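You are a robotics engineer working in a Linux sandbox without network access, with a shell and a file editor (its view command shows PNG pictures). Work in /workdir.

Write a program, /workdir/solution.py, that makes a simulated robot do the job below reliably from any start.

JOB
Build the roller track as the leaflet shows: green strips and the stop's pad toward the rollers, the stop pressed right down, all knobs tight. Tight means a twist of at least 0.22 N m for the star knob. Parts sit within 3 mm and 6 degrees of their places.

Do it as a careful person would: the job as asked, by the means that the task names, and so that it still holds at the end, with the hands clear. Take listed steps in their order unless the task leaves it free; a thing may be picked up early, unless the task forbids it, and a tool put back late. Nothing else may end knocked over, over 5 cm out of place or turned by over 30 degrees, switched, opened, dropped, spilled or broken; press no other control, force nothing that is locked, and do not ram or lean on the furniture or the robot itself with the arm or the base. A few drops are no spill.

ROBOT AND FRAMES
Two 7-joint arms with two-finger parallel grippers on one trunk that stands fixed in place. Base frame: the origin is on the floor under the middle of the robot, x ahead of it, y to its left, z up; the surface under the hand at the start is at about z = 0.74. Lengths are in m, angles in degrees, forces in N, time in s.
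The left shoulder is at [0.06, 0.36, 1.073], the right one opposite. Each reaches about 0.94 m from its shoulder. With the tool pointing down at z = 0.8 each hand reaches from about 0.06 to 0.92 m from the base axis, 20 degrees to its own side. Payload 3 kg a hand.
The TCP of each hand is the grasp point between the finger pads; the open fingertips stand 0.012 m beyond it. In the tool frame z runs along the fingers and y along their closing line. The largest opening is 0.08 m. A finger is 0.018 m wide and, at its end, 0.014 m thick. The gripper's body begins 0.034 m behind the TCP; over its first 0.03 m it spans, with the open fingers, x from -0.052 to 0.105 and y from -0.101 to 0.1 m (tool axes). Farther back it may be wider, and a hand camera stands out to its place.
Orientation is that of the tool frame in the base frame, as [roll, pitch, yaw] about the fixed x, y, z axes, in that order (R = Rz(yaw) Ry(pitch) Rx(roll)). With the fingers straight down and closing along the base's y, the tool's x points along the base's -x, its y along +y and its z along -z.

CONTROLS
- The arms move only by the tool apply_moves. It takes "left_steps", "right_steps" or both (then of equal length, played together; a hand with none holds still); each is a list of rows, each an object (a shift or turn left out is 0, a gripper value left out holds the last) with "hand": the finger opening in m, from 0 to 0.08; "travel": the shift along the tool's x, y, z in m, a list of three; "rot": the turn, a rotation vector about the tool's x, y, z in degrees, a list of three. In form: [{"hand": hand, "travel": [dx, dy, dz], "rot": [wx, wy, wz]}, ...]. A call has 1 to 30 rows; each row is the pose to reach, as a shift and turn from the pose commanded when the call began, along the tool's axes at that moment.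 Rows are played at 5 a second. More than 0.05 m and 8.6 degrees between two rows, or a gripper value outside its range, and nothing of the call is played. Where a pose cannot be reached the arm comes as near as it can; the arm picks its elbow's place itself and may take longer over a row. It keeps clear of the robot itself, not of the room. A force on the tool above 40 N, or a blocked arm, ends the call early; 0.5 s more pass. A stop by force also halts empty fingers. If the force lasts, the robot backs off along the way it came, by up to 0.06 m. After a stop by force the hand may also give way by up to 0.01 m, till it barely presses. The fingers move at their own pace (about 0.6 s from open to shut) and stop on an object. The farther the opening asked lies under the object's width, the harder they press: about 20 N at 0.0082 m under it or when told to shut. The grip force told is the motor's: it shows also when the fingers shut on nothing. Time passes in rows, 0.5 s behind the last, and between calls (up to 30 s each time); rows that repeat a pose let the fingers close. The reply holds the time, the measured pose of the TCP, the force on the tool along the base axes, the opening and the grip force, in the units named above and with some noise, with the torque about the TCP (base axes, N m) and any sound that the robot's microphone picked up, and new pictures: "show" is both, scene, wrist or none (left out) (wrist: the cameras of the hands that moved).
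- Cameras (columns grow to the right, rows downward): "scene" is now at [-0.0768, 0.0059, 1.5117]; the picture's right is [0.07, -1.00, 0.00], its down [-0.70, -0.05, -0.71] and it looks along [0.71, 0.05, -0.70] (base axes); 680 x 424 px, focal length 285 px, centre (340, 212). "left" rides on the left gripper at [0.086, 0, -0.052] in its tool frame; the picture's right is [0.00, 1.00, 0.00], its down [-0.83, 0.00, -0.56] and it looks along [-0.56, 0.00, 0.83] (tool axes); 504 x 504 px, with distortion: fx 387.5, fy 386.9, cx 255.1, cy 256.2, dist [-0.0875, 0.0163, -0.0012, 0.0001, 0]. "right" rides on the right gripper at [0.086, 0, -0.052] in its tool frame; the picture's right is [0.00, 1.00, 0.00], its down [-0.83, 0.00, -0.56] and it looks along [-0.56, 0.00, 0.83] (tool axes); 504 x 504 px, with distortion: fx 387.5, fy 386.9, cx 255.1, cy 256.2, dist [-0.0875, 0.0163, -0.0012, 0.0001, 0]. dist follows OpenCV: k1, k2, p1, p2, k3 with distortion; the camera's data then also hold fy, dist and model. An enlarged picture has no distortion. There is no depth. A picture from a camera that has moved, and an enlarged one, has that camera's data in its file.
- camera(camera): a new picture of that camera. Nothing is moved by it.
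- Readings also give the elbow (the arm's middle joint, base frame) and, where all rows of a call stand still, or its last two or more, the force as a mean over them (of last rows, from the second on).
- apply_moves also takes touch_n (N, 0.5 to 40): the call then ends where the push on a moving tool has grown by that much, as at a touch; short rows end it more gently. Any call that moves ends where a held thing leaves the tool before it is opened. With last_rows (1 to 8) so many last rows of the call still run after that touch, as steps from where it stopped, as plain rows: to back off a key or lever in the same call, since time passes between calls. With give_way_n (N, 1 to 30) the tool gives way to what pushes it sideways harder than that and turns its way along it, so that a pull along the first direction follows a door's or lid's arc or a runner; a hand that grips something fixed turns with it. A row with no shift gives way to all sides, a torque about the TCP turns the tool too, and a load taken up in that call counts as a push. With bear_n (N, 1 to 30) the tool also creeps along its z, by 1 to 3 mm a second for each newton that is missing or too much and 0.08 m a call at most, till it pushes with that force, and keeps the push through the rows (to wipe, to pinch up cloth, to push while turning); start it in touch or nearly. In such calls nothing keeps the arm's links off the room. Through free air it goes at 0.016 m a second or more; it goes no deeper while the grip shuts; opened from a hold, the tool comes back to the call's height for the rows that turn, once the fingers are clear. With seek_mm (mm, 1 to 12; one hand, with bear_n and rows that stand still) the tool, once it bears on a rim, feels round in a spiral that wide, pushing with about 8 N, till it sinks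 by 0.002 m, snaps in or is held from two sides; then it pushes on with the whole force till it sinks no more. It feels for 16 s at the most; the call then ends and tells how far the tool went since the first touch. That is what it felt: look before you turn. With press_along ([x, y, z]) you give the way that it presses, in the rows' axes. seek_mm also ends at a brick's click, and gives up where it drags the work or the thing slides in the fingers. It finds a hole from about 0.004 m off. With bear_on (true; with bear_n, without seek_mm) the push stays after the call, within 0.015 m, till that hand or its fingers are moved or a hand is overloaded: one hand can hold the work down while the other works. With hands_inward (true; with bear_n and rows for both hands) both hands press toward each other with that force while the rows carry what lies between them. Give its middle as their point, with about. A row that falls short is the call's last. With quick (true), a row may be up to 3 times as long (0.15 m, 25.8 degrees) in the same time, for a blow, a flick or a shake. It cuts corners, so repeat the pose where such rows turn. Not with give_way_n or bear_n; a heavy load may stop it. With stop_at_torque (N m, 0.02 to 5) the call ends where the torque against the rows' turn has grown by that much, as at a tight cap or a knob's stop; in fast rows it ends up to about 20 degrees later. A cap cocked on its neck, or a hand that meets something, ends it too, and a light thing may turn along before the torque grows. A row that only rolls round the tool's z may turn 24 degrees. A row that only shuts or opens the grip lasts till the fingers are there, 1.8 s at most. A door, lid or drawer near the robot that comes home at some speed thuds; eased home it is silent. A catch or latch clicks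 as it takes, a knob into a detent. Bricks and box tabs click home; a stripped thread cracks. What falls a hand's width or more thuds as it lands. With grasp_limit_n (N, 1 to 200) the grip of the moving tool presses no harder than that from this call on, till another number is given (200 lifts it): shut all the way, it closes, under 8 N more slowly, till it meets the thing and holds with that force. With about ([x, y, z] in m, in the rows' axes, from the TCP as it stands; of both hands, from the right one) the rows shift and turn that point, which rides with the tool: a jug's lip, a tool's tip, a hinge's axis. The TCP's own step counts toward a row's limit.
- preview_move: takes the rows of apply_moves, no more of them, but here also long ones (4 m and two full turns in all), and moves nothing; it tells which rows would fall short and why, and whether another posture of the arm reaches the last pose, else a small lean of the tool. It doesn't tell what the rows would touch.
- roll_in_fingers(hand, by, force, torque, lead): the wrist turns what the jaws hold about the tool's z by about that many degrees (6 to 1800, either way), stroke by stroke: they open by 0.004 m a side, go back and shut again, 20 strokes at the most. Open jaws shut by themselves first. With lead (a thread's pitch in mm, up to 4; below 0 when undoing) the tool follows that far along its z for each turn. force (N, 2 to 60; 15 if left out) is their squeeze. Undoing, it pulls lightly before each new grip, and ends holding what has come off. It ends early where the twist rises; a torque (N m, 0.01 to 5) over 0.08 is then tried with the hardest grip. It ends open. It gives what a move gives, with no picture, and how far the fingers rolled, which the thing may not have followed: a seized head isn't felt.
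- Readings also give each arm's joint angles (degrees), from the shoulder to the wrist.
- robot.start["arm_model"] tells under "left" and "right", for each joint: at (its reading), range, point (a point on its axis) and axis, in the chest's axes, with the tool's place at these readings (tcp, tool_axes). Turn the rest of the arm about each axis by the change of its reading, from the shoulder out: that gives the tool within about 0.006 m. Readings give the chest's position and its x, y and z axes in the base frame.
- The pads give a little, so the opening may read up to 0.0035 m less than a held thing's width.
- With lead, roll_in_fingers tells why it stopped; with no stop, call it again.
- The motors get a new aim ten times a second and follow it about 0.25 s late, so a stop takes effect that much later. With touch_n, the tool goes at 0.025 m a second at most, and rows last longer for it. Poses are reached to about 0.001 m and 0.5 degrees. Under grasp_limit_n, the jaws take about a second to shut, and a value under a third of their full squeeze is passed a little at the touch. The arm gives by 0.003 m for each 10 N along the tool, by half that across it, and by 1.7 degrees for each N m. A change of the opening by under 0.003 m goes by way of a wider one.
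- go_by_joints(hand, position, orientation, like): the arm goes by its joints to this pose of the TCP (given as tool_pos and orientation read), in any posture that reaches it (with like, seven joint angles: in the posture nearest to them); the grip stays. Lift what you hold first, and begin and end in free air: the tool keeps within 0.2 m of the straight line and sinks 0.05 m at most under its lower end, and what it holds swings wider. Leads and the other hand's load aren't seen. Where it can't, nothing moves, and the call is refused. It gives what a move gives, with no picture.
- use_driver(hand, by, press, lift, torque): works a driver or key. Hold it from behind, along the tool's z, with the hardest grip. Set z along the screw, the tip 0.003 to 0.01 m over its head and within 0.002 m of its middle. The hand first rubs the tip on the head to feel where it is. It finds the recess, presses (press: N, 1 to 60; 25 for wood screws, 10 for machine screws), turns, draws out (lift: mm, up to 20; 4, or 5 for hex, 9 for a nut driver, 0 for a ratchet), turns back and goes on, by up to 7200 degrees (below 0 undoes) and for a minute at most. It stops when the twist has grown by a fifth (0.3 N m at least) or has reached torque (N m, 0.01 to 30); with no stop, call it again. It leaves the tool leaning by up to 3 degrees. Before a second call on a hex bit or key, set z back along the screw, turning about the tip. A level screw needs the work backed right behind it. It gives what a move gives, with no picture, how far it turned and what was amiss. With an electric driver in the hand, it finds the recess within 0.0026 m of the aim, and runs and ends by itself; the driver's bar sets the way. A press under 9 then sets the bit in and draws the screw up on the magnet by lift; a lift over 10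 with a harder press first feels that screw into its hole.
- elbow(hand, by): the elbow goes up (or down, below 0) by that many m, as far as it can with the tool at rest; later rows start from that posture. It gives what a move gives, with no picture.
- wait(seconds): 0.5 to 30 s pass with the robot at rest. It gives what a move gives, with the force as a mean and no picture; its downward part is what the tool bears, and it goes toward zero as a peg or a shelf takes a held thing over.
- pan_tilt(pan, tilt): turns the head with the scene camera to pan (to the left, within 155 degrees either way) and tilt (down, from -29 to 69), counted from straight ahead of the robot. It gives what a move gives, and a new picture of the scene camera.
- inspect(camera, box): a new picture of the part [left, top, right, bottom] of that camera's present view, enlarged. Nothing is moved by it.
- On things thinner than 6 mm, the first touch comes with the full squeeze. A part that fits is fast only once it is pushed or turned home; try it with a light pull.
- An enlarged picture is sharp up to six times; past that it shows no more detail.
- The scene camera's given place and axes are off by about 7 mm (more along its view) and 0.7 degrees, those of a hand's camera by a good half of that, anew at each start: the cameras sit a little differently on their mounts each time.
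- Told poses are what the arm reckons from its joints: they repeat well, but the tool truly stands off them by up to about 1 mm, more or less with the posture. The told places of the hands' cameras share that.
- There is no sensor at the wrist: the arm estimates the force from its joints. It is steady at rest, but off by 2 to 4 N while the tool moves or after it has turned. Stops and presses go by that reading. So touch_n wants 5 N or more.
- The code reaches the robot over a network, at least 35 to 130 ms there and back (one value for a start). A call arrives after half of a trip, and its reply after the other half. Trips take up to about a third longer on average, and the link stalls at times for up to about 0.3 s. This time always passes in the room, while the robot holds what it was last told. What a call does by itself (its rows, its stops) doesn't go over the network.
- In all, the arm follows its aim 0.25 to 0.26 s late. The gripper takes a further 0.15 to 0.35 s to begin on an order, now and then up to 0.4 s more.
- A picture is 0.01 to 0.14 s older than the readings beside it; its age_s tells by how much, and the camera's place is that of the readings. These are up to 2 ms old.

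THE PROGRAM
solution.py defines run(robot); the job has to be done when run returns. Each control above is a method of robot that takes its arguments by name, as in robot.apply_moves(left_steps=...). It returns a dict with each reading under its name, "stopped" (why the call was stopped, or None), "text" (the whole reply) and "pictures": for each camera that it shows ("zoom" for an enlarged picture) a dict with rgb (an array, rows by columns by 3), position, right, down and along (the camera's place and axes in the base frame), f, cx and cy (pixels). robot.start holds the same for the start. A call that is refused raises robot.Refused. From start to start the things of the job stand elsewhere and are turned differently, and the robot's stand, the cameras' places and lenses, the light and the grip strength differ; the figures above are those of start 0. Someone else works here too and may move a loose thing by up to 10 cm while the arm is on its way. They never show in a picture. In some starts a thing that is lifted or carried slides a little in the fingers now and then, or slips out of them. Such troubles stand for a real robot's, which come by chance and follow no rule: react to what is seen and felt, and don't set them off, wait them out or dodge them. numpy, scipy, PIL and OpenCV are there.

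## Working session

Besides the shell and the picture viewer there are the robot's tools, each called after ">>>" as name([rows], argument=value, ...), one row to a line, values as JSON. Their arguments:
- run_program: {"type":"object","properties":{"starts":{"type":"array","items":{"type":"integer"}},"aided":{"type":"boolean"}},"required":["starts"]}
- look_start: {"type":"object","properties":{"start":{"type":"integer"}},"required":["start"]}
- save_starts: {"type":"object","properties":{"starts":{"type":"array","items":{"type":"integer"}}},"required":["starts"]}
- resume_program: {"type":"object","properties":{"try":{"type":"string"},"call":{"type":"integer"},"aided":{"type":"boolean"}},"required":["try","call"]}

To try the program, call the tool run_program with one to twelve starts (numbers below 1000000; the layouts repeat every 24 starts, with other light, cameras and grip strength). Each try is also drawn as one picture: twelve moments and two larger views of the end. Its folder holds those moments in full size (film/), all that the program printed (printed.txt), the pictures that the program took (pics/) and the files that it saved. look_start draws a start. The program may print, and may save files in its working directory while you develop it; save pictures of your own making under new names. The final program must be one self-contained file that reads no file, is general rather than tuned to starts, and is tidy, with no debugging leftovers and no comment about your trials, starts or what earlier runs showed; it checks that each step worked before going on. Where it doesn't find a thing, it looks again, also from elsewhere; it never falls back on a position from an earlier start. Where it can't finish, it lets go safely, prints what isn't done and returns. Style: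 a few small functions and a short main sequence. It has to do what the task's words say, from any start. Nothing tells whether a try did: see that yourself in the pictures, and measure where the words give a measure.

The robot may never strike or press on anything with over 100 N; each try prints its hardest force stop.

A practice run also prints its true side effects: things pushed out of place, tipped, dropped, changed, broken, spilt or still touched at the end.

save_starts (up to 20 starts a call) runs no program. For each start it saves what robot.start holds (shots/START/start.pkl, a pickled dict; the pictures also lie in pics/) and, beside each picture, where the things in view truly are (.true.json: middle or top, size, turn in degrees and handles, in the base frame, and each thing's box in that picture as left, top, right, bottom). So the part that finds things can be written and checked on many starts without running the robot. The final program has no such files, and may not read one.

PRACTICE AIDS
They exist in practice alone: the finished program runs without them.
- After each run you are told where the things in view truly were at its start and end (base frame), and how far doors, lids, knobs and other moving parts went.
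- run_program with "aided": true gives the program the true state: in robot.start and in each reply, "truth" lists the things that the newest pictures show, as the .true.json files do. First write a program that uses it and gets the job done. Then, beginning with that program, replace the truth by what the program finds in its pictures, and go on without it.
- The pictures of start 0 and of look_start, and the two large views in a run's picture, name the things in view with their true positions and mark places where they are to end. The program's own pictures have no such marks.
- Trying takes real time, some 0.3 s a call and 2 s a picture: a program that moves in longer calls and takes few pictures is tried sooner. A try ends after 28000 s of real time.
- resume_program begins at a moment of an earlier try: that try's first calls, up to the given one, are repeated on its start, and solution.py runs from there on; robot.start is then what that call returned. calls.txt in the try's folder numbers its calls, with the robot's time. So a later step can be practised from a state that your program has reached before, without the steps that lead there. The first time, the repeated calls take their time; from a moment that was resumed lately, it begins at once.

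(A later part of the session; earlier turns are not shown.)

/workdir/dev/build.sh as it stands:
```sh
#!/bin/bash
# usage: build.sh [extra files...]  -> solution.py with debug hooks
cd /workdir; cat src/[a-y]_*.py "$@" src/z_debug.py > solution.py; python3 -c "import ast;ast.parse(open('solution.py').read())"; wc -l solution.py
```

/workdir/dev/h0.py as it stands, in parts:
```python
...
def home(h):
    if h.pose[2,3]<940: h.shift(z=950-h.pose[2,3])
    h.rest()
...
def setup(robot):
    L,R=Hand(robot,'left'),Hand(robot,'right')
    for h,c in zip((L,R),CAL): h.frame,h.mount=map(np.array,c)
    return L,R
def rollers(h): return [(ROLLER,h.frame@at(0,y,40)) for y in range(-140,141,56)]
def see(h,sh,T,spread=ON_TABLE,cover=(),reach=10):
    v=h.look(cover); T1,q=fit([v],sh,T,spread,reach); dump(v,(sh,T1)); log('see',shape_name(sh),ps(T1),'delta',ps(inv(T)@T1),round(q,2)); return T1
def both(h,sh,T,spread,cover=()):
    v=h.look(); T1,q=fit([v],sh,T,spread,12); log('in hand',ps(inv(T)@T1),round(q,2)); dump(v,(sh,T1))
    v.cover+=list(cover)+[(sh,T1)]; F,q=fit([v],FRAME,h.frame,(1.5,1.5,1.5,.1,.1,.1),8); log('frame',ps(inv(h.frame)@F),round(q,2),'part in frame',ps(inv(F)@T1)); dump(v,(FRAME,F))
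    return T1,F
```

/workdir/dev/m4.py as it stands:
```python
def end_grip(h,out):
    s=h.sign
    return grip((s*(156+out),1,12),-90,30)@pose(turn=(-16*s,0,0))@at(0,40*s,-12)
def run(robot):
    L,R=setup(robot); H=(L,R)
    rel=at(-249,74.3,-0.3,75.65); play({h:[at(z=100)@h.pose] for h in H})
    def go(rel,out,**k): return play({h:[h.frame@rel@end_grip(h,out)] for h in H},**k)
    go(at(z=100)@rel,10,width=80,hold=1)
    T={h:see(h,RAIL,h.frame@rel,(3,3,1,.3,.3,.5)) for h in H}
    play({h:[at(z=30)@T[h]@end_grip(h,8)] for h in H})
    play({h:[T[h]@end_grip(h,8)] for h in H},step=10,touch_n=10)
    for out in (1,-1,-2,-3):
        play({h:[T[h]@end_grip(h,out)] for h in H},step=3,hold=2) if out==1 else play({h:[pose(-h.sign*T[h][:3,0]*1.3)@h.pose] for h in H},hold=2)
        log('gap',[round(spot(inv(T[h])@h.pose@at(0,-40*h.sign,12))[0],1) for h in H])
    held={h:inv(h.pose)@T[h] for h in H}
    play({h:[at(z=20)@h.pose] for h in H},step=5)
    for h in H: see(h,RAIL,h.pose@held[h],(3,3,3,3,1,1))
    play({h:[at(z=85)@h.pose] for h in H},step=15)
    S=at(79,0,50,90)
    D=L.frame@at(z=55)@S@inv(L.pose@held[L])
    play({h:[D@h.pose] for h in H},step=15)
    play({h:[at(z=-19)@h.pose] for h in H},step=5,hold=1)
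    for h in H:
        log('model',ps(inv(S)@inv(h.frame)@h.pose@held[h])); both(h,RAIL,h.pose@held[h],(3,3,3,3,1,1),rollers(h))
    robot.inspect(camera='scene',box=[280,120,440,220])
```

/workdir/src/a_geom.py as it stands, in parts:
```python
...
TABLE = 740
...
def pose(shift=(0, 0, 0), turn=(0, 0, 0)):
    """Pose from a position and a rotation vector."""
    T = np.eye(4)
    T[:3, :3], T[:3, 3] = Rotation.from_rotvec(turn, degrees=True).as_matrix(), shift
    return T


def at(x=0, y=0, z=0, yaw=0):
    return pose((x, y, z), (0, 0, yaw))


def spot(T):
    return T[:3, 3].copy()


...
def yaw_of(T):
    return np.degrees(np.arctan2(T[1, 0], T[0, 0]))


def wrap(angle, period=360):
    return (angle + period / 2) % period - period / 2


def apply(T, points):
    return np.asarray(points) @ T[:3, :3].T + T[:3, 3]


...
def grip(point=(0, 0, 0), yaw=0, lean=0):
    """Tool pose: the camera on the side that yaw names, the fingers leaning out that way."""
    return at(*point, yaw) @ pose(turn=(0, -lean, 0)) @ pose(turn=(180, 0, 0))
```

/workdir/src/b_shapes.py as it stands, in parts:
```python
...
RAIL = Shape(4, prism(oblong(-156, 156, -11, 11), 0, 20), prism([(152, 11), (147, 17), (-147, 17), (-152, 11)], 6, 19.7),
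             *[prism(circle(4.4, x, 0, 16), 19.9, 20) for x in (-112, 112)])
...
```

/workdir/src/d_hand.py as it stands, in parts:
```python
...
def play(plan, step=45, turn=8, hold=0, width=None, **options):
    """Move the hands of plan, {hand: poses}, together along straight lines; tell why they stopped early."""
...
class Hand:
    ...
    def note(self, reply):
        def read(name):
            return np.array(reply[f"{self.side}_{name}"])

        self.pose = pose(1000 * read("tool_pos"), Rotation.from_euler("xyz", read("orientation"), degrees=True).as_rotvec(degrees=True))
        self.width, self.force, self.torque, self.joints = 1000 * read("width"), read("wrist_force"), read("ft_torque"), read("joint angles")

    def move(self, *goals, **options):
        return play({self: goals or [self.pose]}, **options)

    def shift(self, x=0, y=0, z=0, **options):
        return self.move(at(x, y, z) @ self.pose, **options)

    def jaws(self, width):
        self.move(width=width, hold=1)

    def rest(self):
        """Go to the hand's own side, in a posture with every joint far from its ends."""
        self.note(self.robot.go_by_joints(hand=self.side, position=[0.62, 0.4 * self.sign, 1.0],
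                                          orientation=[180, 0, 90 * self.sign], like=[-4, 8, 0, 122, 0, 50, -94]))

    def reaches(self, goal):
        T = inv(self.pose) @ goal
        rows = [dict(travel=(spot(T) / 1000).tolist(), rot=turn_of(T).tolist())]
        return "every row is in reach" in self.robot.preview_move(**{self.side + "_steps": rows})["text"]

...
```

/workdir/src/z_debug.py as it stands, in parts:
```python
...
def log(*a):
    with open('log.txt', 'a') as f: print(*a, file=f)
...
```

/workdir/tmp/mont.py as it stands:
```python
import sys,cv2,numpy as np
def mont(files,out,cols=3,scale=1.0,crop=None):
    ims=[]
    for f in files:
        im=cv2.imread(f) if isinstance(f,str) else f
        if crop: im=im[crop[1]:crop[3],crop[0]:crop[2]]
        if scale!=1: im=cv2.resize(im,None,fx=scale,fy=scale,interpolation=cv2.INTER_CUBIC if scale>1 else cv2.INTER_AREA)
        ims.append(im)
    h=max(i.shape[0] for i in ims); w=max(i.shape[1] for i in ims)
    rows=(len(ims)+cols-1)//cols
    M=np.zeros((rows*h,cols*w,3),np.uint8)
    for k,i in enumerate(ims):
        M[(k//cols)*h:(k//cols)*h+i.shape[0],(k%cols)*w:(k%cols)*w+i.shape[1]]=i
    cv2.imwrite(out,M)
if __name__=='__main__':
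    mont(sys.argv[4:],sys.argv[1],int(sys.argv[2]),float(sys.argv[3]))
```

```bash
cd /workdir && cut -c1-200 runs/014_start0/log.txt | awk 'NR>4'; python3 tmp/mont.py tmp/a.png 3 0.5 $(ls runs/014_start0/o_* | sed -n '3,5p;7p') runs/014_start0/pics/*zoom.png
```

```text
  #4 l 303.4 [597.1 214.3 871.7] yaw -14.5 lean 33.6 F [ 0.5 -1.7 -1. ] M [-0.01 -0.01  0.18] w 80.1 0.0 q [ -40   29   48  142  -14   -8 -186]  
  #4 r 303.4 [534.4 -36.3 871.7] yaw -14.9 lean 33.8 F [-0.4 -0.3  0.1] M [ 0.07 -0.23 -0.2 ] w 80.1 0.0 q [ 48  22 -21 126 -96   1 -43]  
see RAIL [576.8  84.4 740.2] [ 0.09  0.03 76.27] delta [ 0.1 -0.1  0. ] [ 0.04 -0.05  0.56] 1.0
see RAIL [578.2  86.2 740. ] [ 0.28  0.02 75.98] delta [-2.1  0.4 -0.1] [ 0.04 -0.04  0.63] 0.99
  #7 l 305.6 [596.3 211.6 802.6] yaw -14.0 lean 33.3 F [-0.7 -0.6 -1.5] M [-0.19  0.05 -0.02] w 80.1 0.1 q [ -25   38   33  139  -13  -16 -187]  
  #7 r 305.6 [534.6 -34.9 801.2] yaw -14.0 lean 33.3 F [-1.1  0.8 -0.5] M [ 0.01 -0.22 -0.08] w 80.1 0.0 q [  39   32  -10  118 -122    4  -17]  
  #8 l 307.4 [594.2 212.8 771.2] yaw -13.8 lean 33.7 F [-0.7 -1.7  2.1] M [ 0.32  0.03 -0.07] w 80.1 0.1 q [ -23   42   30  137  -14  -20 -188]  
  #8 r 307.4 [535.6 -36.  771.9] yaw -13.9 lean 33.6 F [ 0.3 -1.   1.7] M [-0.09  0.03  0.08] w 80.1 0.0 q [  35   36   -6  116 -127    7  -13]  
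  #9 l 309.8 [594.7 206.9 770.8] yaw -13.8 lean 33.7 F [0.8 0.  0.6] M [ 0.01 -0.2   0.07] w 80.1 0.1 q [ -22   42   29  137  -14  -20 -188]  
  #9 r 309.8 [536.4 -28.9 771.5] yaw -13.9 lean 33.6 F [ 0.5 -0.4  0. ] M [-0.18 -0.08  0.01] w 80.1 0.0 q [  36   36   -6  116 -125    7  -14]  
gap [np.float64(158.3), np.float64(-156.9)]
  #10 l 311.0 [595.  205.7 771. ] yaw -13.8 lean 33.6 F [1.  1.8 0.5] M [ 0.07  0.04 -0.12] w 80.1 0.1 q [ -21   42   29  137  -13  -20 -188]  
  #10 r 311.0 [536.3 -28.4 771.3] yaw -13.9 lean 33.6 F [ 0.3 -3.2  0.6] M [-0.09  0.03 -0.1 ] w 80.1 0.0 q [  37   36   -6  116 -125    7  -14]  
gap [np.float64(157.3), np.float64(-156.5)]
  #11 l 312.4 [594.2 205.8 771.1] yaw -13.6 lean 33.5 F [1.7 4.8 0.1] M [ 0.27 -0.04  0.08] w 80.1 0.2 q [ -20   42   29  137  -13  -20 -187]  
  #11 r 312.4 [536.8 -28.4 771.2] yaw -14.1 lean 33.5 F [-0.1 -5.9  1. ] M [-0.13  0.03  0.02] w 80.1 0.2 q [  37   36   -6  115 -125    7  -14]  
gap [np.float64(157.3), np.float64(-156.4)]
  #12 l 313.6 [594.3 205.8 771.1] yaw -13.5 lean 33.4 F [ 2.3  6.7 -0.1] M [0.21 0.06 0.01] w 80.1 0.4 q [ -20   42   28  137  -13  -20 -187]  
  #12 r 313.6 [537.5 -28.5 770.9] yaw -14.0 lean 33.4 F [-1.7 -7.9  1.2] M [-0.19  0.01  0.04] w 80.1 0.2 q [  37   36   -7  115 -124    6  -15]  
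gap [np.float64(157.4), np.float64(-156.3)]
  #13 l 315.2 [594.7 205.6 791.3] yaw -13.5 lean 33.4 F [ 2.7  6.3 -2.7] M [ 0.14  0.01 -0.01] w 80.1 0.5 q [ -22   39   30  138  -14  -18 -186]  
  #13 r 315.2 [536.7 -28.  789.7] yaw -14.1 lean 33.4 F [-0.2 -6.9 -1.9] M [-0.08  0.1  -0.3 ] w 80.1 0.2 q [  39   34   -9  117 -121    5  -18]  
see RAIL [576.5  84.8 760.6] [ 0.71  0.52 76.35] delta [0.4 0.8 0.2] [ 0.73 -0.    0.08] 0.83
see RAIL [578.4  86.6 759.2] [ 0.56 -0.09 75.92] delta [ 0.1 -0.9  0.1] [ 0.14 -0.15 -0.01] 0.87
  #16 l 317.4 [594.5 205.5 875.4] yaw -13.6 lean 33.4 F [ 0.7  7.8 -2.5] M [-0.06 -0.07 -0.14] w 80.1 0.1 q [ -37   28   45  142  -18   -8 -179]  
  #16 r 317.4 [537.4 -28.5 875. ] yaw -14.1 lean 33.4 F [-0.7 -6.  -0.7] M [-0.12  0.21 -0.29] w 80.1 0.1 q [ 50  22 -22 127 -89   0 -50]  
  #17 l 323.0 [891.8 128.6 877.7] yaw 0.0 lean 33.4 F [-1.4  1.5  0.7] M [-0.2  -0.26  0.1 ] w 80.1 0.1 q [   3   62   18   64  -10   24 -169]  
  #17 r 323.0 [ 893.9 -104.8  876.3] yaw -0.1 lean 33.3 F [1.  0.3 1.3] M [-0.1   0.11 -0.05] w 80.1 0.0 q [  -4   70   36   57  -38   30 -155]  
  #18 l 324.6 [891.4 129.2 858.5] yaw 0.0 lean 33.5 F [ 1.2 -0.5  1. ] M [0.17 0.24 0.01] w 80.1 0.1 q [   3   64   18   63  -10   22 -169]  
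  #18 r 324.6 [ 894.  -105.3  857.9] yaw -0.2 lean 33.3 F [2.4 0.5 0.8] M [-0.16  0.15 -0.06] w 80.1 0.1 q [  -4   72   35   56  -38   28 -155]  
model [-3.4  2.2 37.6] [ 0.04  0.05 -0.34]
in hand [-0.6  2.9  0.2] [-0.43  0.03  0.3 ] 0.22
frame [-0.2 -0.2 -0.2] [-0.01  0.02 -0.01] 0.88 part in frame [74.1 -3.8 88.1] [-0.38 -0.27 89.97]
model [ 4.1  1.3 38.1] [ 0.27 -0.26  0.23]
in hand [ 1.1 -0.4 -0.3] [-0.72 -0.03  0.  ] 0.05
frame [-0.1  0.4  0.5] [-0.    0.02  0.04] 0.84 part in frame [78.1  4.7 87.4] [-0.14 -0.6  90.19]
```

View /workdir/tmp/a.png

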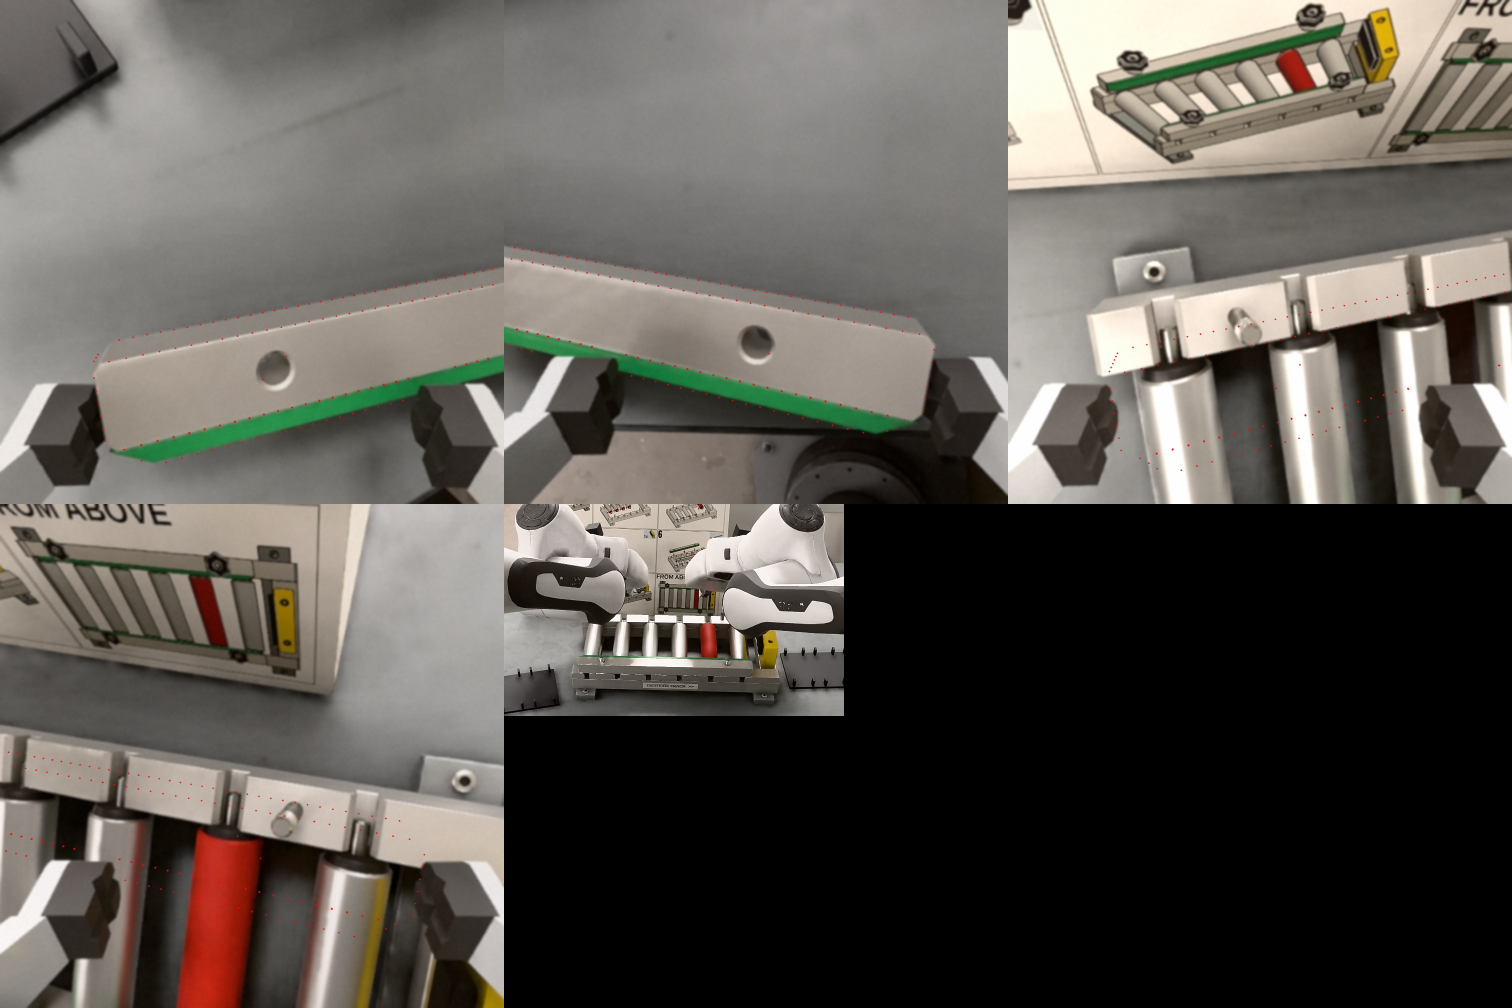

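```bash
cd /workdir && cat > dev/m5.py <<'E'
def run(robot):
    L,R=setup(robot); H=(L,R)
    T={L:pose((576.8,84.4,740.2),(.09,.03,76.27)),R:pose((578.2,86.2,740),(.28,.02,75.98))}
    play({h:[pose(-h.sign*T[h][:3,0]*5)@h.pose] for h in H},step=2,hold=2)
    play({h:[at(z=20)@h.pose] for h in H},step=5)
    held={h:inv(h.pose)@see(h,RAIL,at(z=20)@T[h],(3,3,3,3,1,1)) for h in H}
    play({h:[at(z=85)@h.pose] for h in H},step=10)
    S=at(79,0,50,90)
    for x in (-300,-240,-160,-80,0):
        D=L.frame@at(x,0,55)@S@inv(L.pose@held[L]); D=at(*spot(L.frame@at(x,0,55)@S),yaw_of(D))@at(*-spot(L.pose@held[L]))
        play({h:[D@h.pose] for h in H},step=10,turn=2)
    play({h:[at(z=-19)@h.pose] for h in H},step=5,hold=1)
    for z in (35,33,32):
        e={}
        for h in H:
            T1,F=both(h,RAIL,h.pose@held[h],(3,3,3,3,.3,.5),rollers(h)); held[h]=inv(h.pose)@T1; h.F=F
            e[h]=apply(F@S,(112*h.sign,0,z))-apply(T1,(112*h.sign,0,0))
        log('ERR',e[L],e[R]); y=(e[L][1]+e[R][1])/2
        play({h:[at(e[h][0],y,e[h][2])@h.pose] for h in H},step=2,hold=1)
    def now(): log('NOW',[apply(inv(h.F@S)@h.pose@held[h],(112*h.sign,0,0)) for h in H])
    now()
    play({h:[at(z=-16)@h.pose] for h in H},step=2,touch_n=7); now()
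    play({h:[at(z=-16)@h.pose] for h in H},step=2,touch_n=7); now()
    for h in H: both(h,RAIL,h.pose@held[h],(3,3,3,3,.3,.5),rollers(h))
    robot.inspect(camera='scene',box=[280,120,440,220])
    play({h:[at(y=14*h.sign)@h.pose] for h in H},step=3)
    play({h:[at(-20,0,50)@h.pose] for h in H},step=10)
    for h in H: home(h)
E
dev/build.sh dev/h0.py dev/m5.py
```

```text
432 solution.py
```

>>> resume_program(try="014_start0", call=203, aided=true)

```text
start 0: the program ran to its end; ended at 330 s after 11 calls; force stops 0; side effects: rt rail0 is still touched; picture: runs/015_start0/film.png
truly, at the start (base frame, m): steel roller middle [0.714, 0.352, 0.76], turned -75.0 degrees; steel roller middle [0.743, 0.24, 0.76], turned -75.0 degrees; steel roller middle [0.813, -0.245, 0.76], turned -86.0 degrees; steel roller middle [0.817, -0.303, 0.76], turned -86.0 degrees; brake roller middle [0.729, 0.296, 0.76], turned -75.0 degrees; steel roller middle [0.82, -0.361, 0.76], turned -86.0 degrees; guide rail middle [0.554, 0.192, 0.75], turned -85.0 degrees; guide rail middle [0.606, -0.182, 0.75], turned -92.0 degrees; star knob middle [0.702, -0.508, 0.751], turned -118.0 degrees; star knob middle [0.66, -0.434, 0.751], turned -118.0 degrees; star knob middle [0.783, -0.434, 0.751], turned -103.0 degrees; star knob middle [0.901, -0.448, 0.751], turned -125.0 degrees; end stop middle [0.723, 0.467, 0.766], turned -83.0 degrees; roller cradle middle [0.729, 0.296, 0.749], turned -75.0 degrees; roller cradle middle [0.817, -0.303, 0.749], turned -86.0 degrees
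truly, at the end (base frame, m): steel roller middle [0.828, 0.096, 0.78], turned -90.0 degrees; steel roller middle [0.826, 0.04, 0.78], turned -90.0 degrees; steel roller middle [0.827, -0.016, 0.78], turned -90.0 degrees; brake roller middle [0.829, -0.072, 0.78], turned -90.0 degrees; steel roller middle [0.827, -0.128, 0.78], turned -90.0 degrees; guide rail middle [0.76, 0.012, 0.854], turned 90.0 degrees; guide rail middle [0.751, 0.012, 0.8], turned -90.0 degrees; star knob middle [0.66, -0.434, 0.751], turned -118.0 degrees; end stop middle [0.827, -0.174, 0.802], turned -90.0 degrees; roller cradle middle [0.729, 0.295, 0.749], turned -75.0 degrees; roller cradle middle [0.817, -0.302, 0.749], turned -86.0 degrees; leaflet middle [1.064, 0.1, 0.873], turned -93.0 degrees
Traceback (most recent call last):
  File "solution.py", line 430, in run
    try: _run(Counting(robot))
         ~~~~^^^^^^^^^^^^^^^^^
  File "solution.py", line 369, in run
    play({h:[D@h.pose] for h in H},step=10,turn=2)
    ~~~~^^^^^^^^^^^^^^^^^^^^^^^^^^^^^^^^^^^^^^^^^^
  File "solution.py", line 286, in play
    raise Trouble("a pose is out of reach")
<run_path>.Trouble: a pose is out of reach
```

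```bash
cd /workdir && cut -c1-200 runs/015_start0/log.txt | awk 'NR>2' | sed -E 's/ M \[[^]]*\]//; s/ q \[[^]]*\]//'; python3 tmp/mont.py tmp/a.png 3 0.5 $(ls runs/015_start0/o_* | sed -n '11,14p;17p') runs/015_start0/pics/*zoom.png
```

```text
  #3 l 317.4 [594.7 205.7 771. ] yaw -13.2 lean 33.2 F [ 3.7 16.5 -1.4] w 80.1 0.1  
  #3 r 317.4 [538.4 -27.7 770.5] yaw -14.0 lean 33.2 F [ -3.2 -17.2   1.5] w 80.1 0.6  
  #4 l 319.0 [594.5 205.8 791.2] yaw -13.3 lean 33.2 F [ 4.1 15.5 -2.4] w 80.1 0.1  
  #4 r 319.0 [537.9 -27.7 788.5] yaw -14.1 lean 33.2 F [ -2.1 -16.4  -2.8] w 80.1 0.4  
see RAIL [576.6  85.5 760.5] [ 0.75  0.36 76.63] delta [1.1 0.5 0.3] [ 0.67 -0.14  0.36] 0.83
see RAIL [578.8  87.1 759. ] [ 0.64 -0.33 76.18] delta [ 1.  -0.4 -1. ] [ 0.07 -0.46  0.2 ] 0.86
  #7 l 321.8 [594.7 205.3 876.9] yaw -13.3 lean 33.3 F [ 3.4 14.2 -1.7] w 80.1 0.0  
  #7 r 321.8 [537.8 -28.5 874. ] yaw -14.2 lean 33.2 F [ -2.5 -13.6  -1. ] w 80.1 0.1  
  #8 l 324.5 [592.  131.6 874.8] yaw 0.5 lean 33.4 F [ 1.4 13.9  0. ] w 80.1 0.1  
  #8 r 324.5 [ 595.8 -108.8  872.8] yaw -0.7 lean 33.4 F [  2.1 -12.5  -1.3] w 80.1 0.0  
  #9 l 326.5 [654.9 131.3 875. ] yaw 0.5 lean 33.3 F [-0.3 12.7 -0.8] w 80.1 0.1  
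  #9 r 326.5 [ 657.2 -108.6  872.6] yaw -0.7 lean 33.3 F [  0.7 -13.5   0. ] w 80.1 0.3  
  #10 l 328.7 [734.7 131.9 875.8] yaw 0.1 lean 33.2 F [-0.9 13.1  0.1] w 80.1 0.2  
  #10 r 328.7 [ 736.4 -108.4  873.6] yaw -0.7 lean 33.2 F [  0.9 -13.9  -0.7] w 80.1 0.8  
  #11 l 329.9 [751.9 131.7 875.5] yaw 0.0 lean 33.2 F [-0.3 13.1 -0.9] w 80.1 0.3  {'right hand out of reach, approached as far as the arm 
  #11 r 329.9 [ 749.  -108.6  873.6] yaw -1.0 lean 33.7 F [  1.6 -14.1  -1.4] w 80.1 0.5  {'right hand out of reach, approached as far as t
Traceback (most recent call last):
  File "solution.py", line 430, in run
    try: _run(Counting(robot))
         ~~~~^^^^^^^^^^^^^^^^^
  File "solution.py", line 369, in run
    play({h:[D@h.pose] for h in H},step=10,turn=2)
    ~~~~^^^^^^^^^^^^^^^^^^^^^^^^^^^^^^^^^^^^^^^^^^
  File "solution.py", line 286, in play
    raise Trouble("a pose is out of reach")
<run_path>.Trouble: a pose is out of reach
[ WARN:0@0.013] global loadsave.cpp:275 findDecoder imread_('runs/015_start0/pics/*zoom.png'): can't open/read file: check file path/integrity
Traceback (most recent call last):
  File "/workdir/tmp/mont.py", line 16, in <module>
    mont(sys.argv[4:],sys.argv[1],int(sys.argv[2]),float(sys.argv[3]))
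    ~~~~^^^^^^^^^^^^^^^^^^^^^^^^^^^^^^^^^^^^^^^^^^^^^^^^^^^^^^^^^^^^^^
  File "/workdir/tmp/mont.py", line 7, in mont
    if scale!=1: im=cv2.resize(im,None,fx=scale,fy=scale,interpolation=cv2.INTER_CUBIC if scale>1 else cv2.INTER_AREA)
                    ~~~~~~~~~~^^^^^^^^^^^^^^^^^^^^^^^^^^^^^^^^^^^^^^^^^^^^^^^^^^^^^^^^^^^^^^^^^^^^^^^^^^^^^^^^^^^^^^^^
cv2.error: OpenCV(4.12.0) /io/opencv/modules/imgproc/src/resize.cpp:4208: error: (-215:Assertion failed) !ssize.empty() in function 'resize'
```

View /workdir/tmp/a.png

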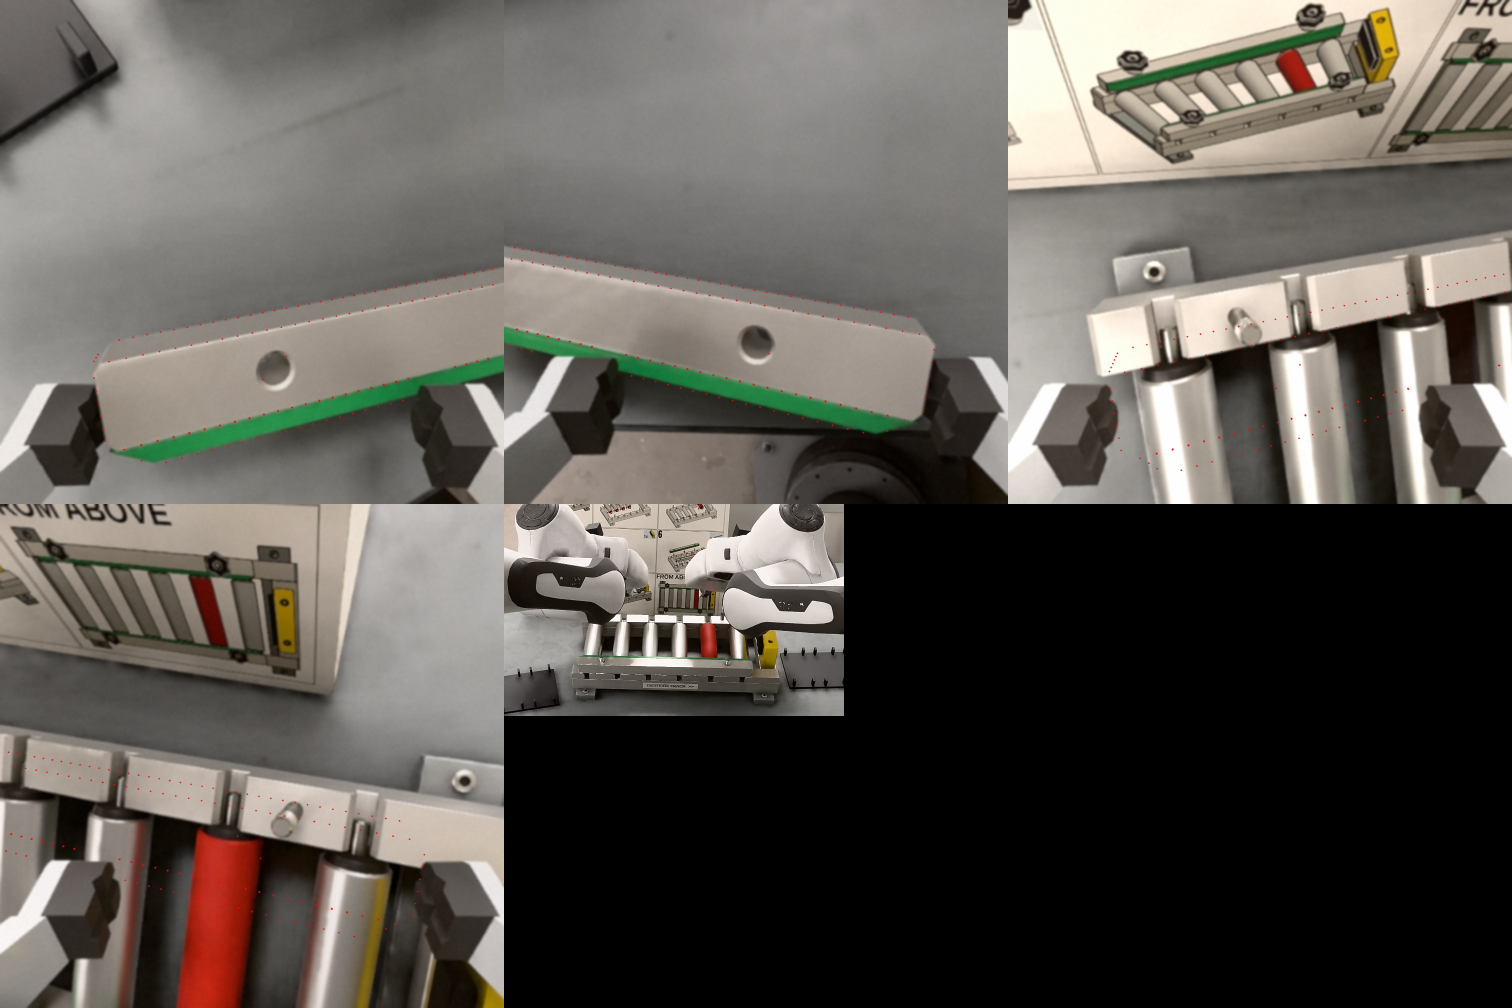

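```bash
cd /workdir && grep -E '#(7|8|9|10|11) ' runs/015_start0/log.txt | sed -E 's/ M \[[^]]*\]//' | cut -c1-330
```

```text
  #7 l 321.8 [594.7 205.3 876.9] yaw -13.3 lean 33.3 F [ 3.4 14.2 -1.7] w 80.1 0.0 q [ -36   27   44  142  -18   -9 -178]  
  #7 r 321.8 [537.8 -28.5 874. ] yaw -14.2 lean 33.2 F [ -2.5 -13.6  -1. ] w 80.1 0.1 q [ 49  22 -21 127 -87   1 -52]  
  #8 l 324.5 [592.  131.6 874.8] yaw 0.5 lean 33.4 F [ 1.4 13.9  0. ] w 80.1 0.1 q [   8   22   16  140    6  -14 -169]  
  #8 r 324.5 [ 595.8 -108.8  872.8] yaw -0.7 lean 33.4 F [  2.1 -12.5  -1.3] w 80.1 0.0 q [  18   27   -2  115 -123   -9  -42]  
  #9 l 326.5 [654.9 131.3 875. ] yaw 0.5 lean 33.3 F [-0.3 12.7 -0.8] w 80.1 0.1 q [   6   28   14  128    3   -8 -169]  
  #9 r 326.5 [ 657.2 -108.6  872.6] yaw -0.7 lean 33.3 F [  0.7 -13.5   0. ] w 80.1 0.3 q [  31   38  -20   99 -121  -21  -37]  
  #10 l 328.7 [734.7 131.9 875.8] yaw 0.1 lean 33.2 F [-0.9 13.1  0.1] w 80.1 0.2 q [   7   36   13  112    7    0 -176]  
  #10 r 328.7 [ 736.4 -108.4  873.6] yaw -0.7 lean 33.2 F [  0.9 -13.9  -0.7] w 80.1 0.8 q [  27   54  -20   66 -140  -33  -13]  
  #11 l 329.9 [751.9 131.7 875.5] yaw 0.0 lean 33.2 F [-0.3 13.1 -0.9] w 80.1 0.3 q [   7   38   12  108    6    2 -176]  {'right hand out of reach, approached as far as the arm can': 'row 2 (row 2: joint 5, 6 at its end (1 is at the shoulder); short by 0.006 m and 0.0 degrees)'}
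  #11 r 329.9 [ 749.  -108.6  873.6] yaw -1.0 lean 33.7 F [  1.6 -14.1  -1.4] w 80.1 0.5 q [  19   57   -3   58 -164  -33    4]  {'right hand out of reach, approached as far as the arm can': 'row 2 (row 2: joint 5, 6 at its end (1 is at the shoulder); short by 0.006 m and 0.0 degrees)'}
```

```bash
cd /workdir && python3 - <<'E'
s=open('src/d_hand.py').read()
a=s.index('    def rest(self'); b=s.index('    def reaches')
s=s[:a]+'''    def swing(self, goal):
        """Go by the joints to a pose high above the table, with the elbow up and the wrist straight."""
        if spot(self.pose)[2] < TABLE + 190:
            self.shift(z=TABLE + 200 - spot(self.pose)[2])
        like = [10, 40, 5, 100, 0, 30, wrap(self.sign * yaw_of(goal) - 115) - 50]
        self.note(self.robot.go_by_joints(hand=self.side, position=(spot(goal) / 1000).tolist(), like=like,
                                          orientation=Rotation.from_matrix(goal[:3, :3]).as_euler("xyz", degrees=True).tolist()))

    def rest(self):
        self.swing(grip((620, 400 * self.sign, 1000), 90 * self.sign))

'''+s[b:]
open('src/d_hand.py','w').write(s)
m4=open('dev/m4.py').read(); m5=open('dev/m5.py').read()
a=m4.index('    for out in'); b=m5.index('    play({h:[at(z=20)')
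m=m4[:a].replace("    go(at(z=100)","    for h in H: h.swing(h.frame@at(z=180)@rel@end_grip(h,60))\n    go(at(z=100)")+'''    play({h:[T[h]@end_grip(h,-9)] for h in H},step=2,hold=2)
'''+m5[b:]
open('dev/m6.py','w').write(m)
E
dev/build.sh dev/h0.py dev/m6.py
```

```text
447 solution.py
```

>>> resume_program(try="013_start0", call=191, aided=true)

```text
start 0: the program ran to its end; ended at 329 s after 21 calls; force stops 0; side effects: none; picture: runs/016_start0/film.png
truly, at the start (base frame, m): steel roller middle [0.714, 0.352, 0.76], turned -75.0 degrees; steel roller middle [0.743, 0.24, 0.76], turned -75.0 degrees; steel roller middle [0.813, -0.245, 0.76], turned -86.0 degrees; steel roller middle [0.817, -0.303, 0.76], turned -86.0 degrees; brake roller middle [0.729, 0.296, 0.76], turned -75.0 degrees; steel roller middle [0.82, -0.361, 0.76], turned -86.0 degrees; guide rail middle [0.554, 0.192, 0.75], turned -85.0 degrees; guide rail middle [0.606, -0.182, 0.75], turned -92.0 degrees; star knob middle [0.702, -0.508, 0.751], turned -118.0 degrees; star knob middle [0.66, -0.434, 0.751], turned -118.0 degrees; star knob middle [0.783, -0.434, 0.751], turned -103.0 degrees; star knob middle [0.901, -0.448, 0.751], turned -125.0 degrees; end stop middle [0.723, 0.467, 0.766], turned -83.0 degrees; roller cradle middle [0.729, 0.296, 0.749], turned -75.0 degrees; roller cradle middle [0.817, -0.303, 0.749], turned -86.0 degrees
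truly, at the end (base frame, m): steel roller middle [0.827, 0.152, 0.78], turned -90.0 degrees; steel roller middle [0.828, 0.096, 0.78], turned -90.0 degrees; steel roller middle [0.826, 0.04, 0.78], turned -90.0 degrees; steel roller middle [0.827, -0.016, 0.78], turned -90.0 degrees; brake roller middle [0.829, -0.072, 0.78], turned -90.0 degrees; steel roller middle [0.827, -0.128, 0.78], turned -90.0 degrees; guide rail middle [0.582, 0.095, 0.754], turned 73.0 degrees; guide rail middle [0.751, 0.012, 0.8], turned -90.0 degrees; star knob middle [0.66, -0.434, 0.751], turned -118.0 degrees; end stop middle [0.827, -0.174, 0.802], turned -90.0 degrees; roller cradle middle [0.729, 0.295, 0.749], turned -75.0 degrees; roller cradle middle [0.817, -0.302, 0.749], turned -86.0 degrees; leaflet middle [1.064, 0.1, 0.873], turned -93.0 degrees
Traceback (most recent call last):
  File "solution.py", line 445, in run
    try: _run(Counting(robot))
         ~~~~^^^^^^^^^^^^^^^^^
  File "solution.py", line 384, in run
    play({h:[D@h.pose] for h in H},step=10,turn=2)
    ~~~~^^^^^^^^^^^^^^^^^^^^^^^^^^^^^^^^^^^^^^^^^^
  File "solution.py", line 286, in play
    raise Trouble("a pose is out of reach")
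<run_path>.Trouble: a pose is out of reach
```

```bash
cd /workdir && cat runs/016_start0/log.txt | awk 'NR>14' | sed -E 's/ M \[[^]]*\]//; s/ w 80.. ...//; s/ +/ /g' | cut -c1-160; rm -f tmp/a.png; python3 tmp/mont.py tmp/a.png 3 0.5 $(ls runs/016_start0/o_* | sed -n '11,14p;17p') runs/016_start0/pics/*zoom.png
```

```text
 #12 l 313.5 [595.6 212.9 771.6] yaw -13.8 lean 33.3 F [0.7 0.3 0.3] q [ -61 73 59 125 -114 24 -121] 
 #12 r 313.5 [535.9 -36.2 770.9] yaw -14.1 lean 33.6 F [ 0.6 1.4 -0.1] q [ 79 52 -50 130 -43 -27 -73] 
 #13 l 316.3 [594.4 206.2 770.9] yaw -13.3 lean 33.3 F [ 4.5 17.9 -1.8] q [ -61 74 60 125 -118 27 -117] 
 #13 r 316.3 [539.1 -27.9 770.3] yaw -14.2 lean 33.0 F [ -4.1 -17.1 -0.5] q [ 77 51 -48 128 -44 -24 -72] 
 #14 l 318.0 [594.2 205.8 790.4] yaw -13.3 lean 33.3 F [ 4.4 17.1 -2.5] q [ -61 71 62 127 -114 27 -118] 
 #14 r 318.0 [539.6 -28.3 789.3] yaw -14.1 lean 33.0 F [ -3.5 -16.1 -3.4] q [ 77 47 -48 129 -46 -22 -73] 
see RAIL [577.7 85. 760. ] [ 0.48 0.38 76.62] delta [ 0.1 -0.8 -0.1] [0.48 0.03 0.29] 0.85
see RAIL [579.5 86.4 759.3] [ 0.44 -0.15 76.16] delta [ 0.7 -0.6 -0.7] [ 0.04 -0.21 0.2 ] 0.85
 #17 l 320.8 [590.9 199.7 876.9] yaw -13.6 lean 33.7 F [-0.3 -2. -1.7] q [ -67 63 72 133 -100 28 -124] 
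 #17 r 320.8 [539. -22.3 876.8] yaw -13.9 lean 33.3 F [1. 2.9 0.8] q [ 71 27 -43 132 -56 -9 -76] 
 #18 l 323.6 [593.5 131.3 874.3] yaw 0.5 lean 33.6 F [ 1. 1.9 -1. ] q [ -56 64 74 130 -112 39 -95] 
 #18 r 323.6 [596.7 -95.4 873.4] yaw 0.1 lean 33.3 F [ 0.4 -0.5 -0.9] q [ 38 28 -25 123 -80 -18 -81] 
 #19 l 325.4 [652.1 130.9 874. ] yaw 0.4 lean 33.6 F [0.5 0.6 0.4] q [ -50 67 71 120 -106 38 -102] 
 #19 r 325.4 [655.8 -94.3 874.1] yaw 0.1 lean 33.3 F [-0.8 -0.4 -0.8] q [ 38 40 -29 99 -110 -25 -44] 
 #20 l 328.0 [733.6 132.8 874.7] yaw 0.8 lean 33.5 F [-1.3 0.5 0.6] q [ -43 72 70 104 -99 38 -114] 
 #20 r 328.0 [738.2 -94. 874. ] yaw 0.6 lean 33.3 F [-0.8 1. -0.6] q [ 20 56 -4 60 -160 -33 0] 
 #21 l 328.8 [742.7 132.9 874.7] yaw 0.8 lean 33.5 F [ 0. -0.8 1.7] q [ -42 73 70 102 -98 38 -116] {'right hand out of reach, approached as far as the arm can':
 #21 r 328.8 [741.3 -94.8 873.3] yaw 0.6 lean 33.8 F [-0.5 0.3 -0.2] q [ 20 56 -5 59 -160 -33 0] {'right hand out of reach, approached as far as the arm can': '
Traceback (most recent call last):
 File "solution.py", line 445, in run
 try: _run(Counting(robot))
 ~~~~^^^^^^^^^^^^^^^^^
 File "solution.py", line 384, in run
 play({h:[D@h.pose] for h in H},step=10,turn=2)
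 ~~~~^^^^^^^^^^^^^^^^^^^^^^^^^^^^^^^^^^^^^^^^^^
 File "solution.py", line 286, in play
 raise Trouble("a pose is out of reach")
<run_path>.Trouble: a pose is out of reach
[ WARN:0@0.017] global loadsave.cpp:275 findDecoder imread_('runs/016_start0/pics/*zoom.png'): can't open/read file: check file path/integrity
Traceback (most recent call last):
  File "/workdir/tmp/mont.py", line 16, in <module>
    mont(sys.argv[4:],sys.argv[1],int(sys.argv[2]),float(sys.argv[3]))
    ~~~~^^^^^^^^^^^^^^^^^^^^^^^^^^^^^^^^^^^^^^^^^^^^^^^^^^^^^^^^^^^^^^
  File "/workdir/tmp/mont.py", line 7, in mont
    if scale!=1: im=cv2.resize(im,None,fx=scale,fy=scale,interpolation=cv2.INTER_CUBIC if scale>1 else cv2.INTER_AREA)
                    ~~~~~~~~~~^^^^^^^^^^^^^^^^^^^^^^^^^^^^^^^^^^^^^^^^^^^^^^^^^^^^^^^^^^^^^^^^^^^^^^^^^^^^^^^^^^^^^^^^
cv2.error: OpenCV(4.12.0) /io/opencv/modules/imgproc/src/resize.cpp:4208: error: (-215:Assertion failed) !ssize.empty() in function 'resize'
```

View /workdir/tmp/a.png

```text
The path /workdir/tmp/a.png does not exist. Please provide a valid path.
```

```bash
cd /workdir && cat runs/016_start0/log.txt | awk 'NR<15' | sed -E 's/ M \[[^]]*\]//; s/ w 80.. ...//; s/ +/ /g' | cut -c1-260
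```

```text
 #1 l 298.8 [649.3 137.5 771.7] yaw -14.2 lean 33.5 F [ 0.5 -0.2 -1.2] q [ -9 46 25 123 -13 -14 -181] 
 #2 r 300.0 [ 587. -109.8 770.9] yaw -14.7 lean 33.6 F [0.3 1.5 0.5] q [ 15 37 5 114 -135 6 -18] 
 #3 l 301.3 [648.1 137.3 871.7] yaw -14.1 lean 33.6 F [ 0. 0.1 -1.1] q [ -18 32 36 129 -6 -4 -183] 
 #3 r 301.3 [ 586.6 -108.8 871.2] yaw -14.5 lean 33.3 F [ 0.1 0.7 -0.7] q [ 37 25 -21 121 -106 -6 -41] 
 #4 l 302.4 [648.7 136.9 940.4] yaw -14.4 lean 33.6 F [-0.3 -0.6 -2. ] q [ -28 25 47 130 -6 3 -181] 
 #5 l 305.1 [609.6 262.5 951.3] yaw -14.4 lean 33.6 F [-0.7 -1.4 -1.7] q [ -80 62 83 134 -80 33 -145] 
 #6 r 306.4 [ 586.8 -109.9 939.3] yaw -14.4 lean 33.2 F [ 0. -0.5 0.5] q [ 27 12 -8 135 -58 0 -92] 
 #7 r 308.7 [522. -83.8 951.7] yaw -14.5 lean 33.4 F [ 0.6 0.6 -0.7] q [ 76 6 -52 143 -59 0 -85] 
 #8 l 310.1 [596.9 214.2 871.7] yaw -14.4 lean 33.6 F [ 0.5 1. -1.2] q [ -68 64 70 132 -97 27 -129] 
 #8 r 310.1 [535.2 -35.8 870.6] yaw -15.1 lean 33.7 F [-0.1 0.5 -0.8] q [ 77 30 -50 134 -54 -12 -75] 
see RAIL [576.9 85.1 740.1] [ 0.09 0.03 76.33] delta [ 0.9 -0.1 -0. ] [ 0.04 -0.05 0.61] 1.0
see RAIL [578.8 85.9 740. ] [ 0.27 0.01 75.96] delta [-2.3 -0.2 -0.2] [ 0.02 -0.05 0.61] 0.97
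 #11 l 311.6 [595.4 212.9 802.1] yaw -13.4 lean 33.6 F [-1.1 0.1 -1. ] q [ -63 70 62 128 -111 25 -122] 
 #11 r 311.6 [535.6 -36.8 802.3] yaw -14.1 lean 33.6 F [-0.3 0.4 0.4] q [ 79 46 -51 131 -47 -24 -73] 
```

```bash
cd /workdir && ls runs/016_start0/film/; python3 tmp/mont.py tmp/a.png 3 0.8 $(ls runs/016_start0/film/*.png | sed -n '6,11p')
```

```text
00_296s.png
01_296s.png
02_312s.png
03_312s.png
04_312s.png
05_312s.png
06_329s.png
07_329s.png
08_329s.png
09_329s.png
10_329s.png
11_329s.png
```

View /workdir/tmp/a.png

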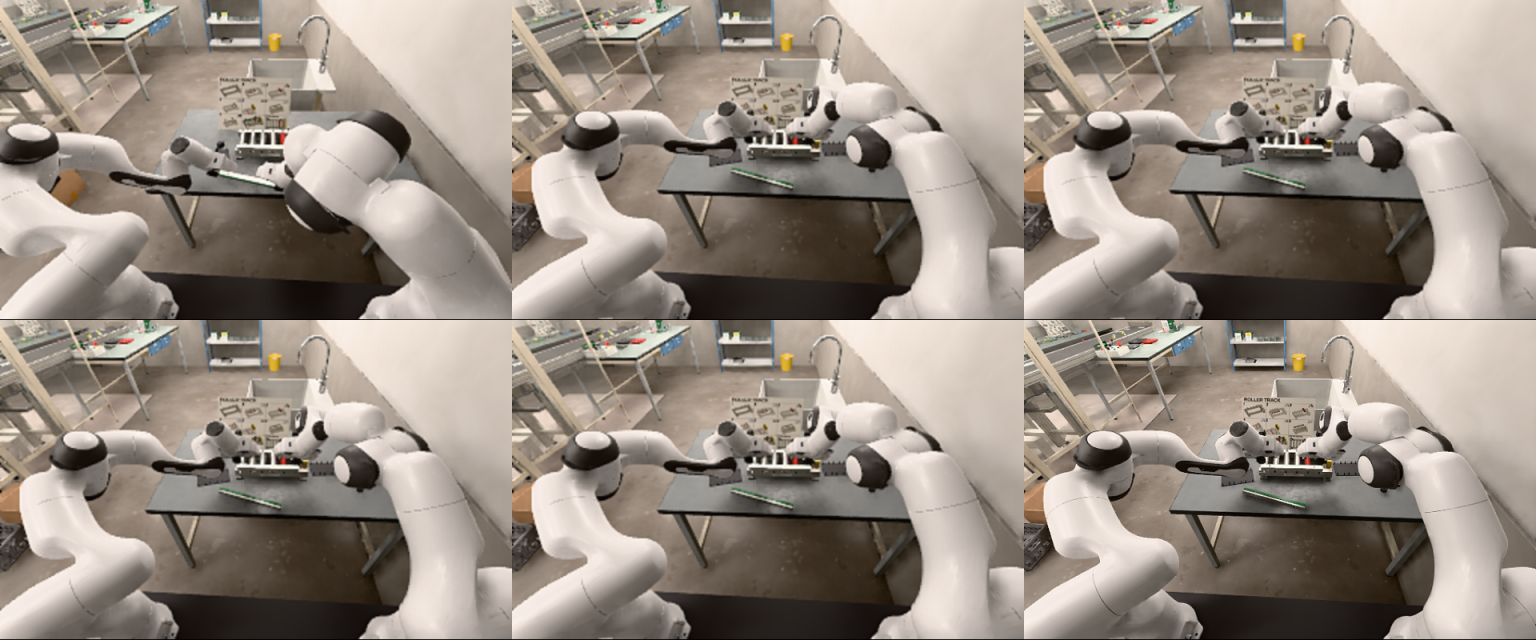

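```bash
cd /workdir && cat > dev/m7.py <<'E'
def end_grip(h,out):
    s=h.sign
    return grip((s*(156+out),0,11),-90,28)@pose(turn=(-16*s,0,0))@at(0,40*s,-12)
def run(robot):
    L,R=setup(robot); H=(L,R); h=L
    held=inv(h.pose)@at(-.6,.3,110)@at(550.4,189.8,739.8,-85.4)
    rel=at(-28,55,54.5,84); S=L.frame@rel
    h.move(grip((690,100,865),180),at(z=50)@S@inv(held),step=30); h.move(at(z=8)@S@inv(held),step=15); h.shift(z=-12,step=3,touch_n=7); h.jaws(42); h.shift(z=60); home(L)
    for h in H: h.swing(h.frame@at(z=130)@rel@end_grip(h,40))
    play({h:[h.frame@at(z=70)@rel@end_grip(h,10)] for h in H},width=80,hold=1)
    T={h:see(h,RAIL,h.frame@rel,(3,3,1,.3,.3,.5)) for h in H}
    play({h:[at(z=30)@T[h]@end_grip(h,8)] for h in H})
    play({h:[T[h]@end_grip(h,8)] for h in H},step=10,touch_n=10)
    play({h:[T[h]@end_grip(h,-10)] for h in H},step=2,hold=2)
    play({h:[at(z=34)@h.pose] for h in H},step=4)
    held={h:inv(h.pose)@see(h,RAIL,at(z=34)@T[h],(3,3,3,3,1,1)) for h in H}
    S=at(79,0,50,90)
    D=at(*spot(L.frame@at(z=38)@S),yaw_of(L.frame@S)-yaw_of(T[L]))@at(*-spot(at(z=34)@T[L]))
    play({h:[D@h.pose] for h in H},step=5,turn=2)
    for z in (35,33,32):
        e={}
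        for h in H:
            T1,F=both(h,RAIL,h.pose@held[h],(3,3,3,3,.3,.5),rollers(h)); held[h]=inv(h.pose)@T1; h.F=F
            e[h]=apply(F@S,(112*h.sign,0,z))-apply(T1,(112*h.sign,0,0))
        log('ERR',e[L],e[R]); y=(e[L][1]+e[R][1])/2
        play({h:[at(e[h][0],y,e[h][2])@h.pose] for h in H},step=2,hold=1)
    def now(): log('NOW',[apply(inv(h.F@S)@h.pose@held[h],(112*h.sign,0,0)) for h in H])
    now()
    play({h:[at(z=-16)@h.pose] for h in H},step=2,touch_n=7); now()
    play({h:[at(z=-16)@h.pose] for h in H},step=2,touch_n=7); now()
    for h in H: both(h,RAIL,h.pose@held[h],(3,3,3,3,.3,.5),rollers(h))
    robot.inspect(camera='scene',box=[280,120,440,220])
    play({h:[at(y=15*h.sign)@h.pose] for h in H},step=3)
    play({h:[at(-20,0,50)@h.pose] for h in H},step=10)
    for h in H: home(h)
E
dev/build.sh dev/h0.py dev/m7.py
cat > dev/lg <<'E'
#!/bin/bash
# compact log view: lg RUN [awk cond]
cat /workdir/runs/$1*/log.txt | awk "${2:-1}" | sed -E 's/ M \[[^]]*\]//; s/ +/ /g; s/the force on the tool changed by as much as was asked.*got/TOUCH/' | cut -c1-${3:-170}
E
chmod +x dev/lg
```

```text
445 solution.py
```

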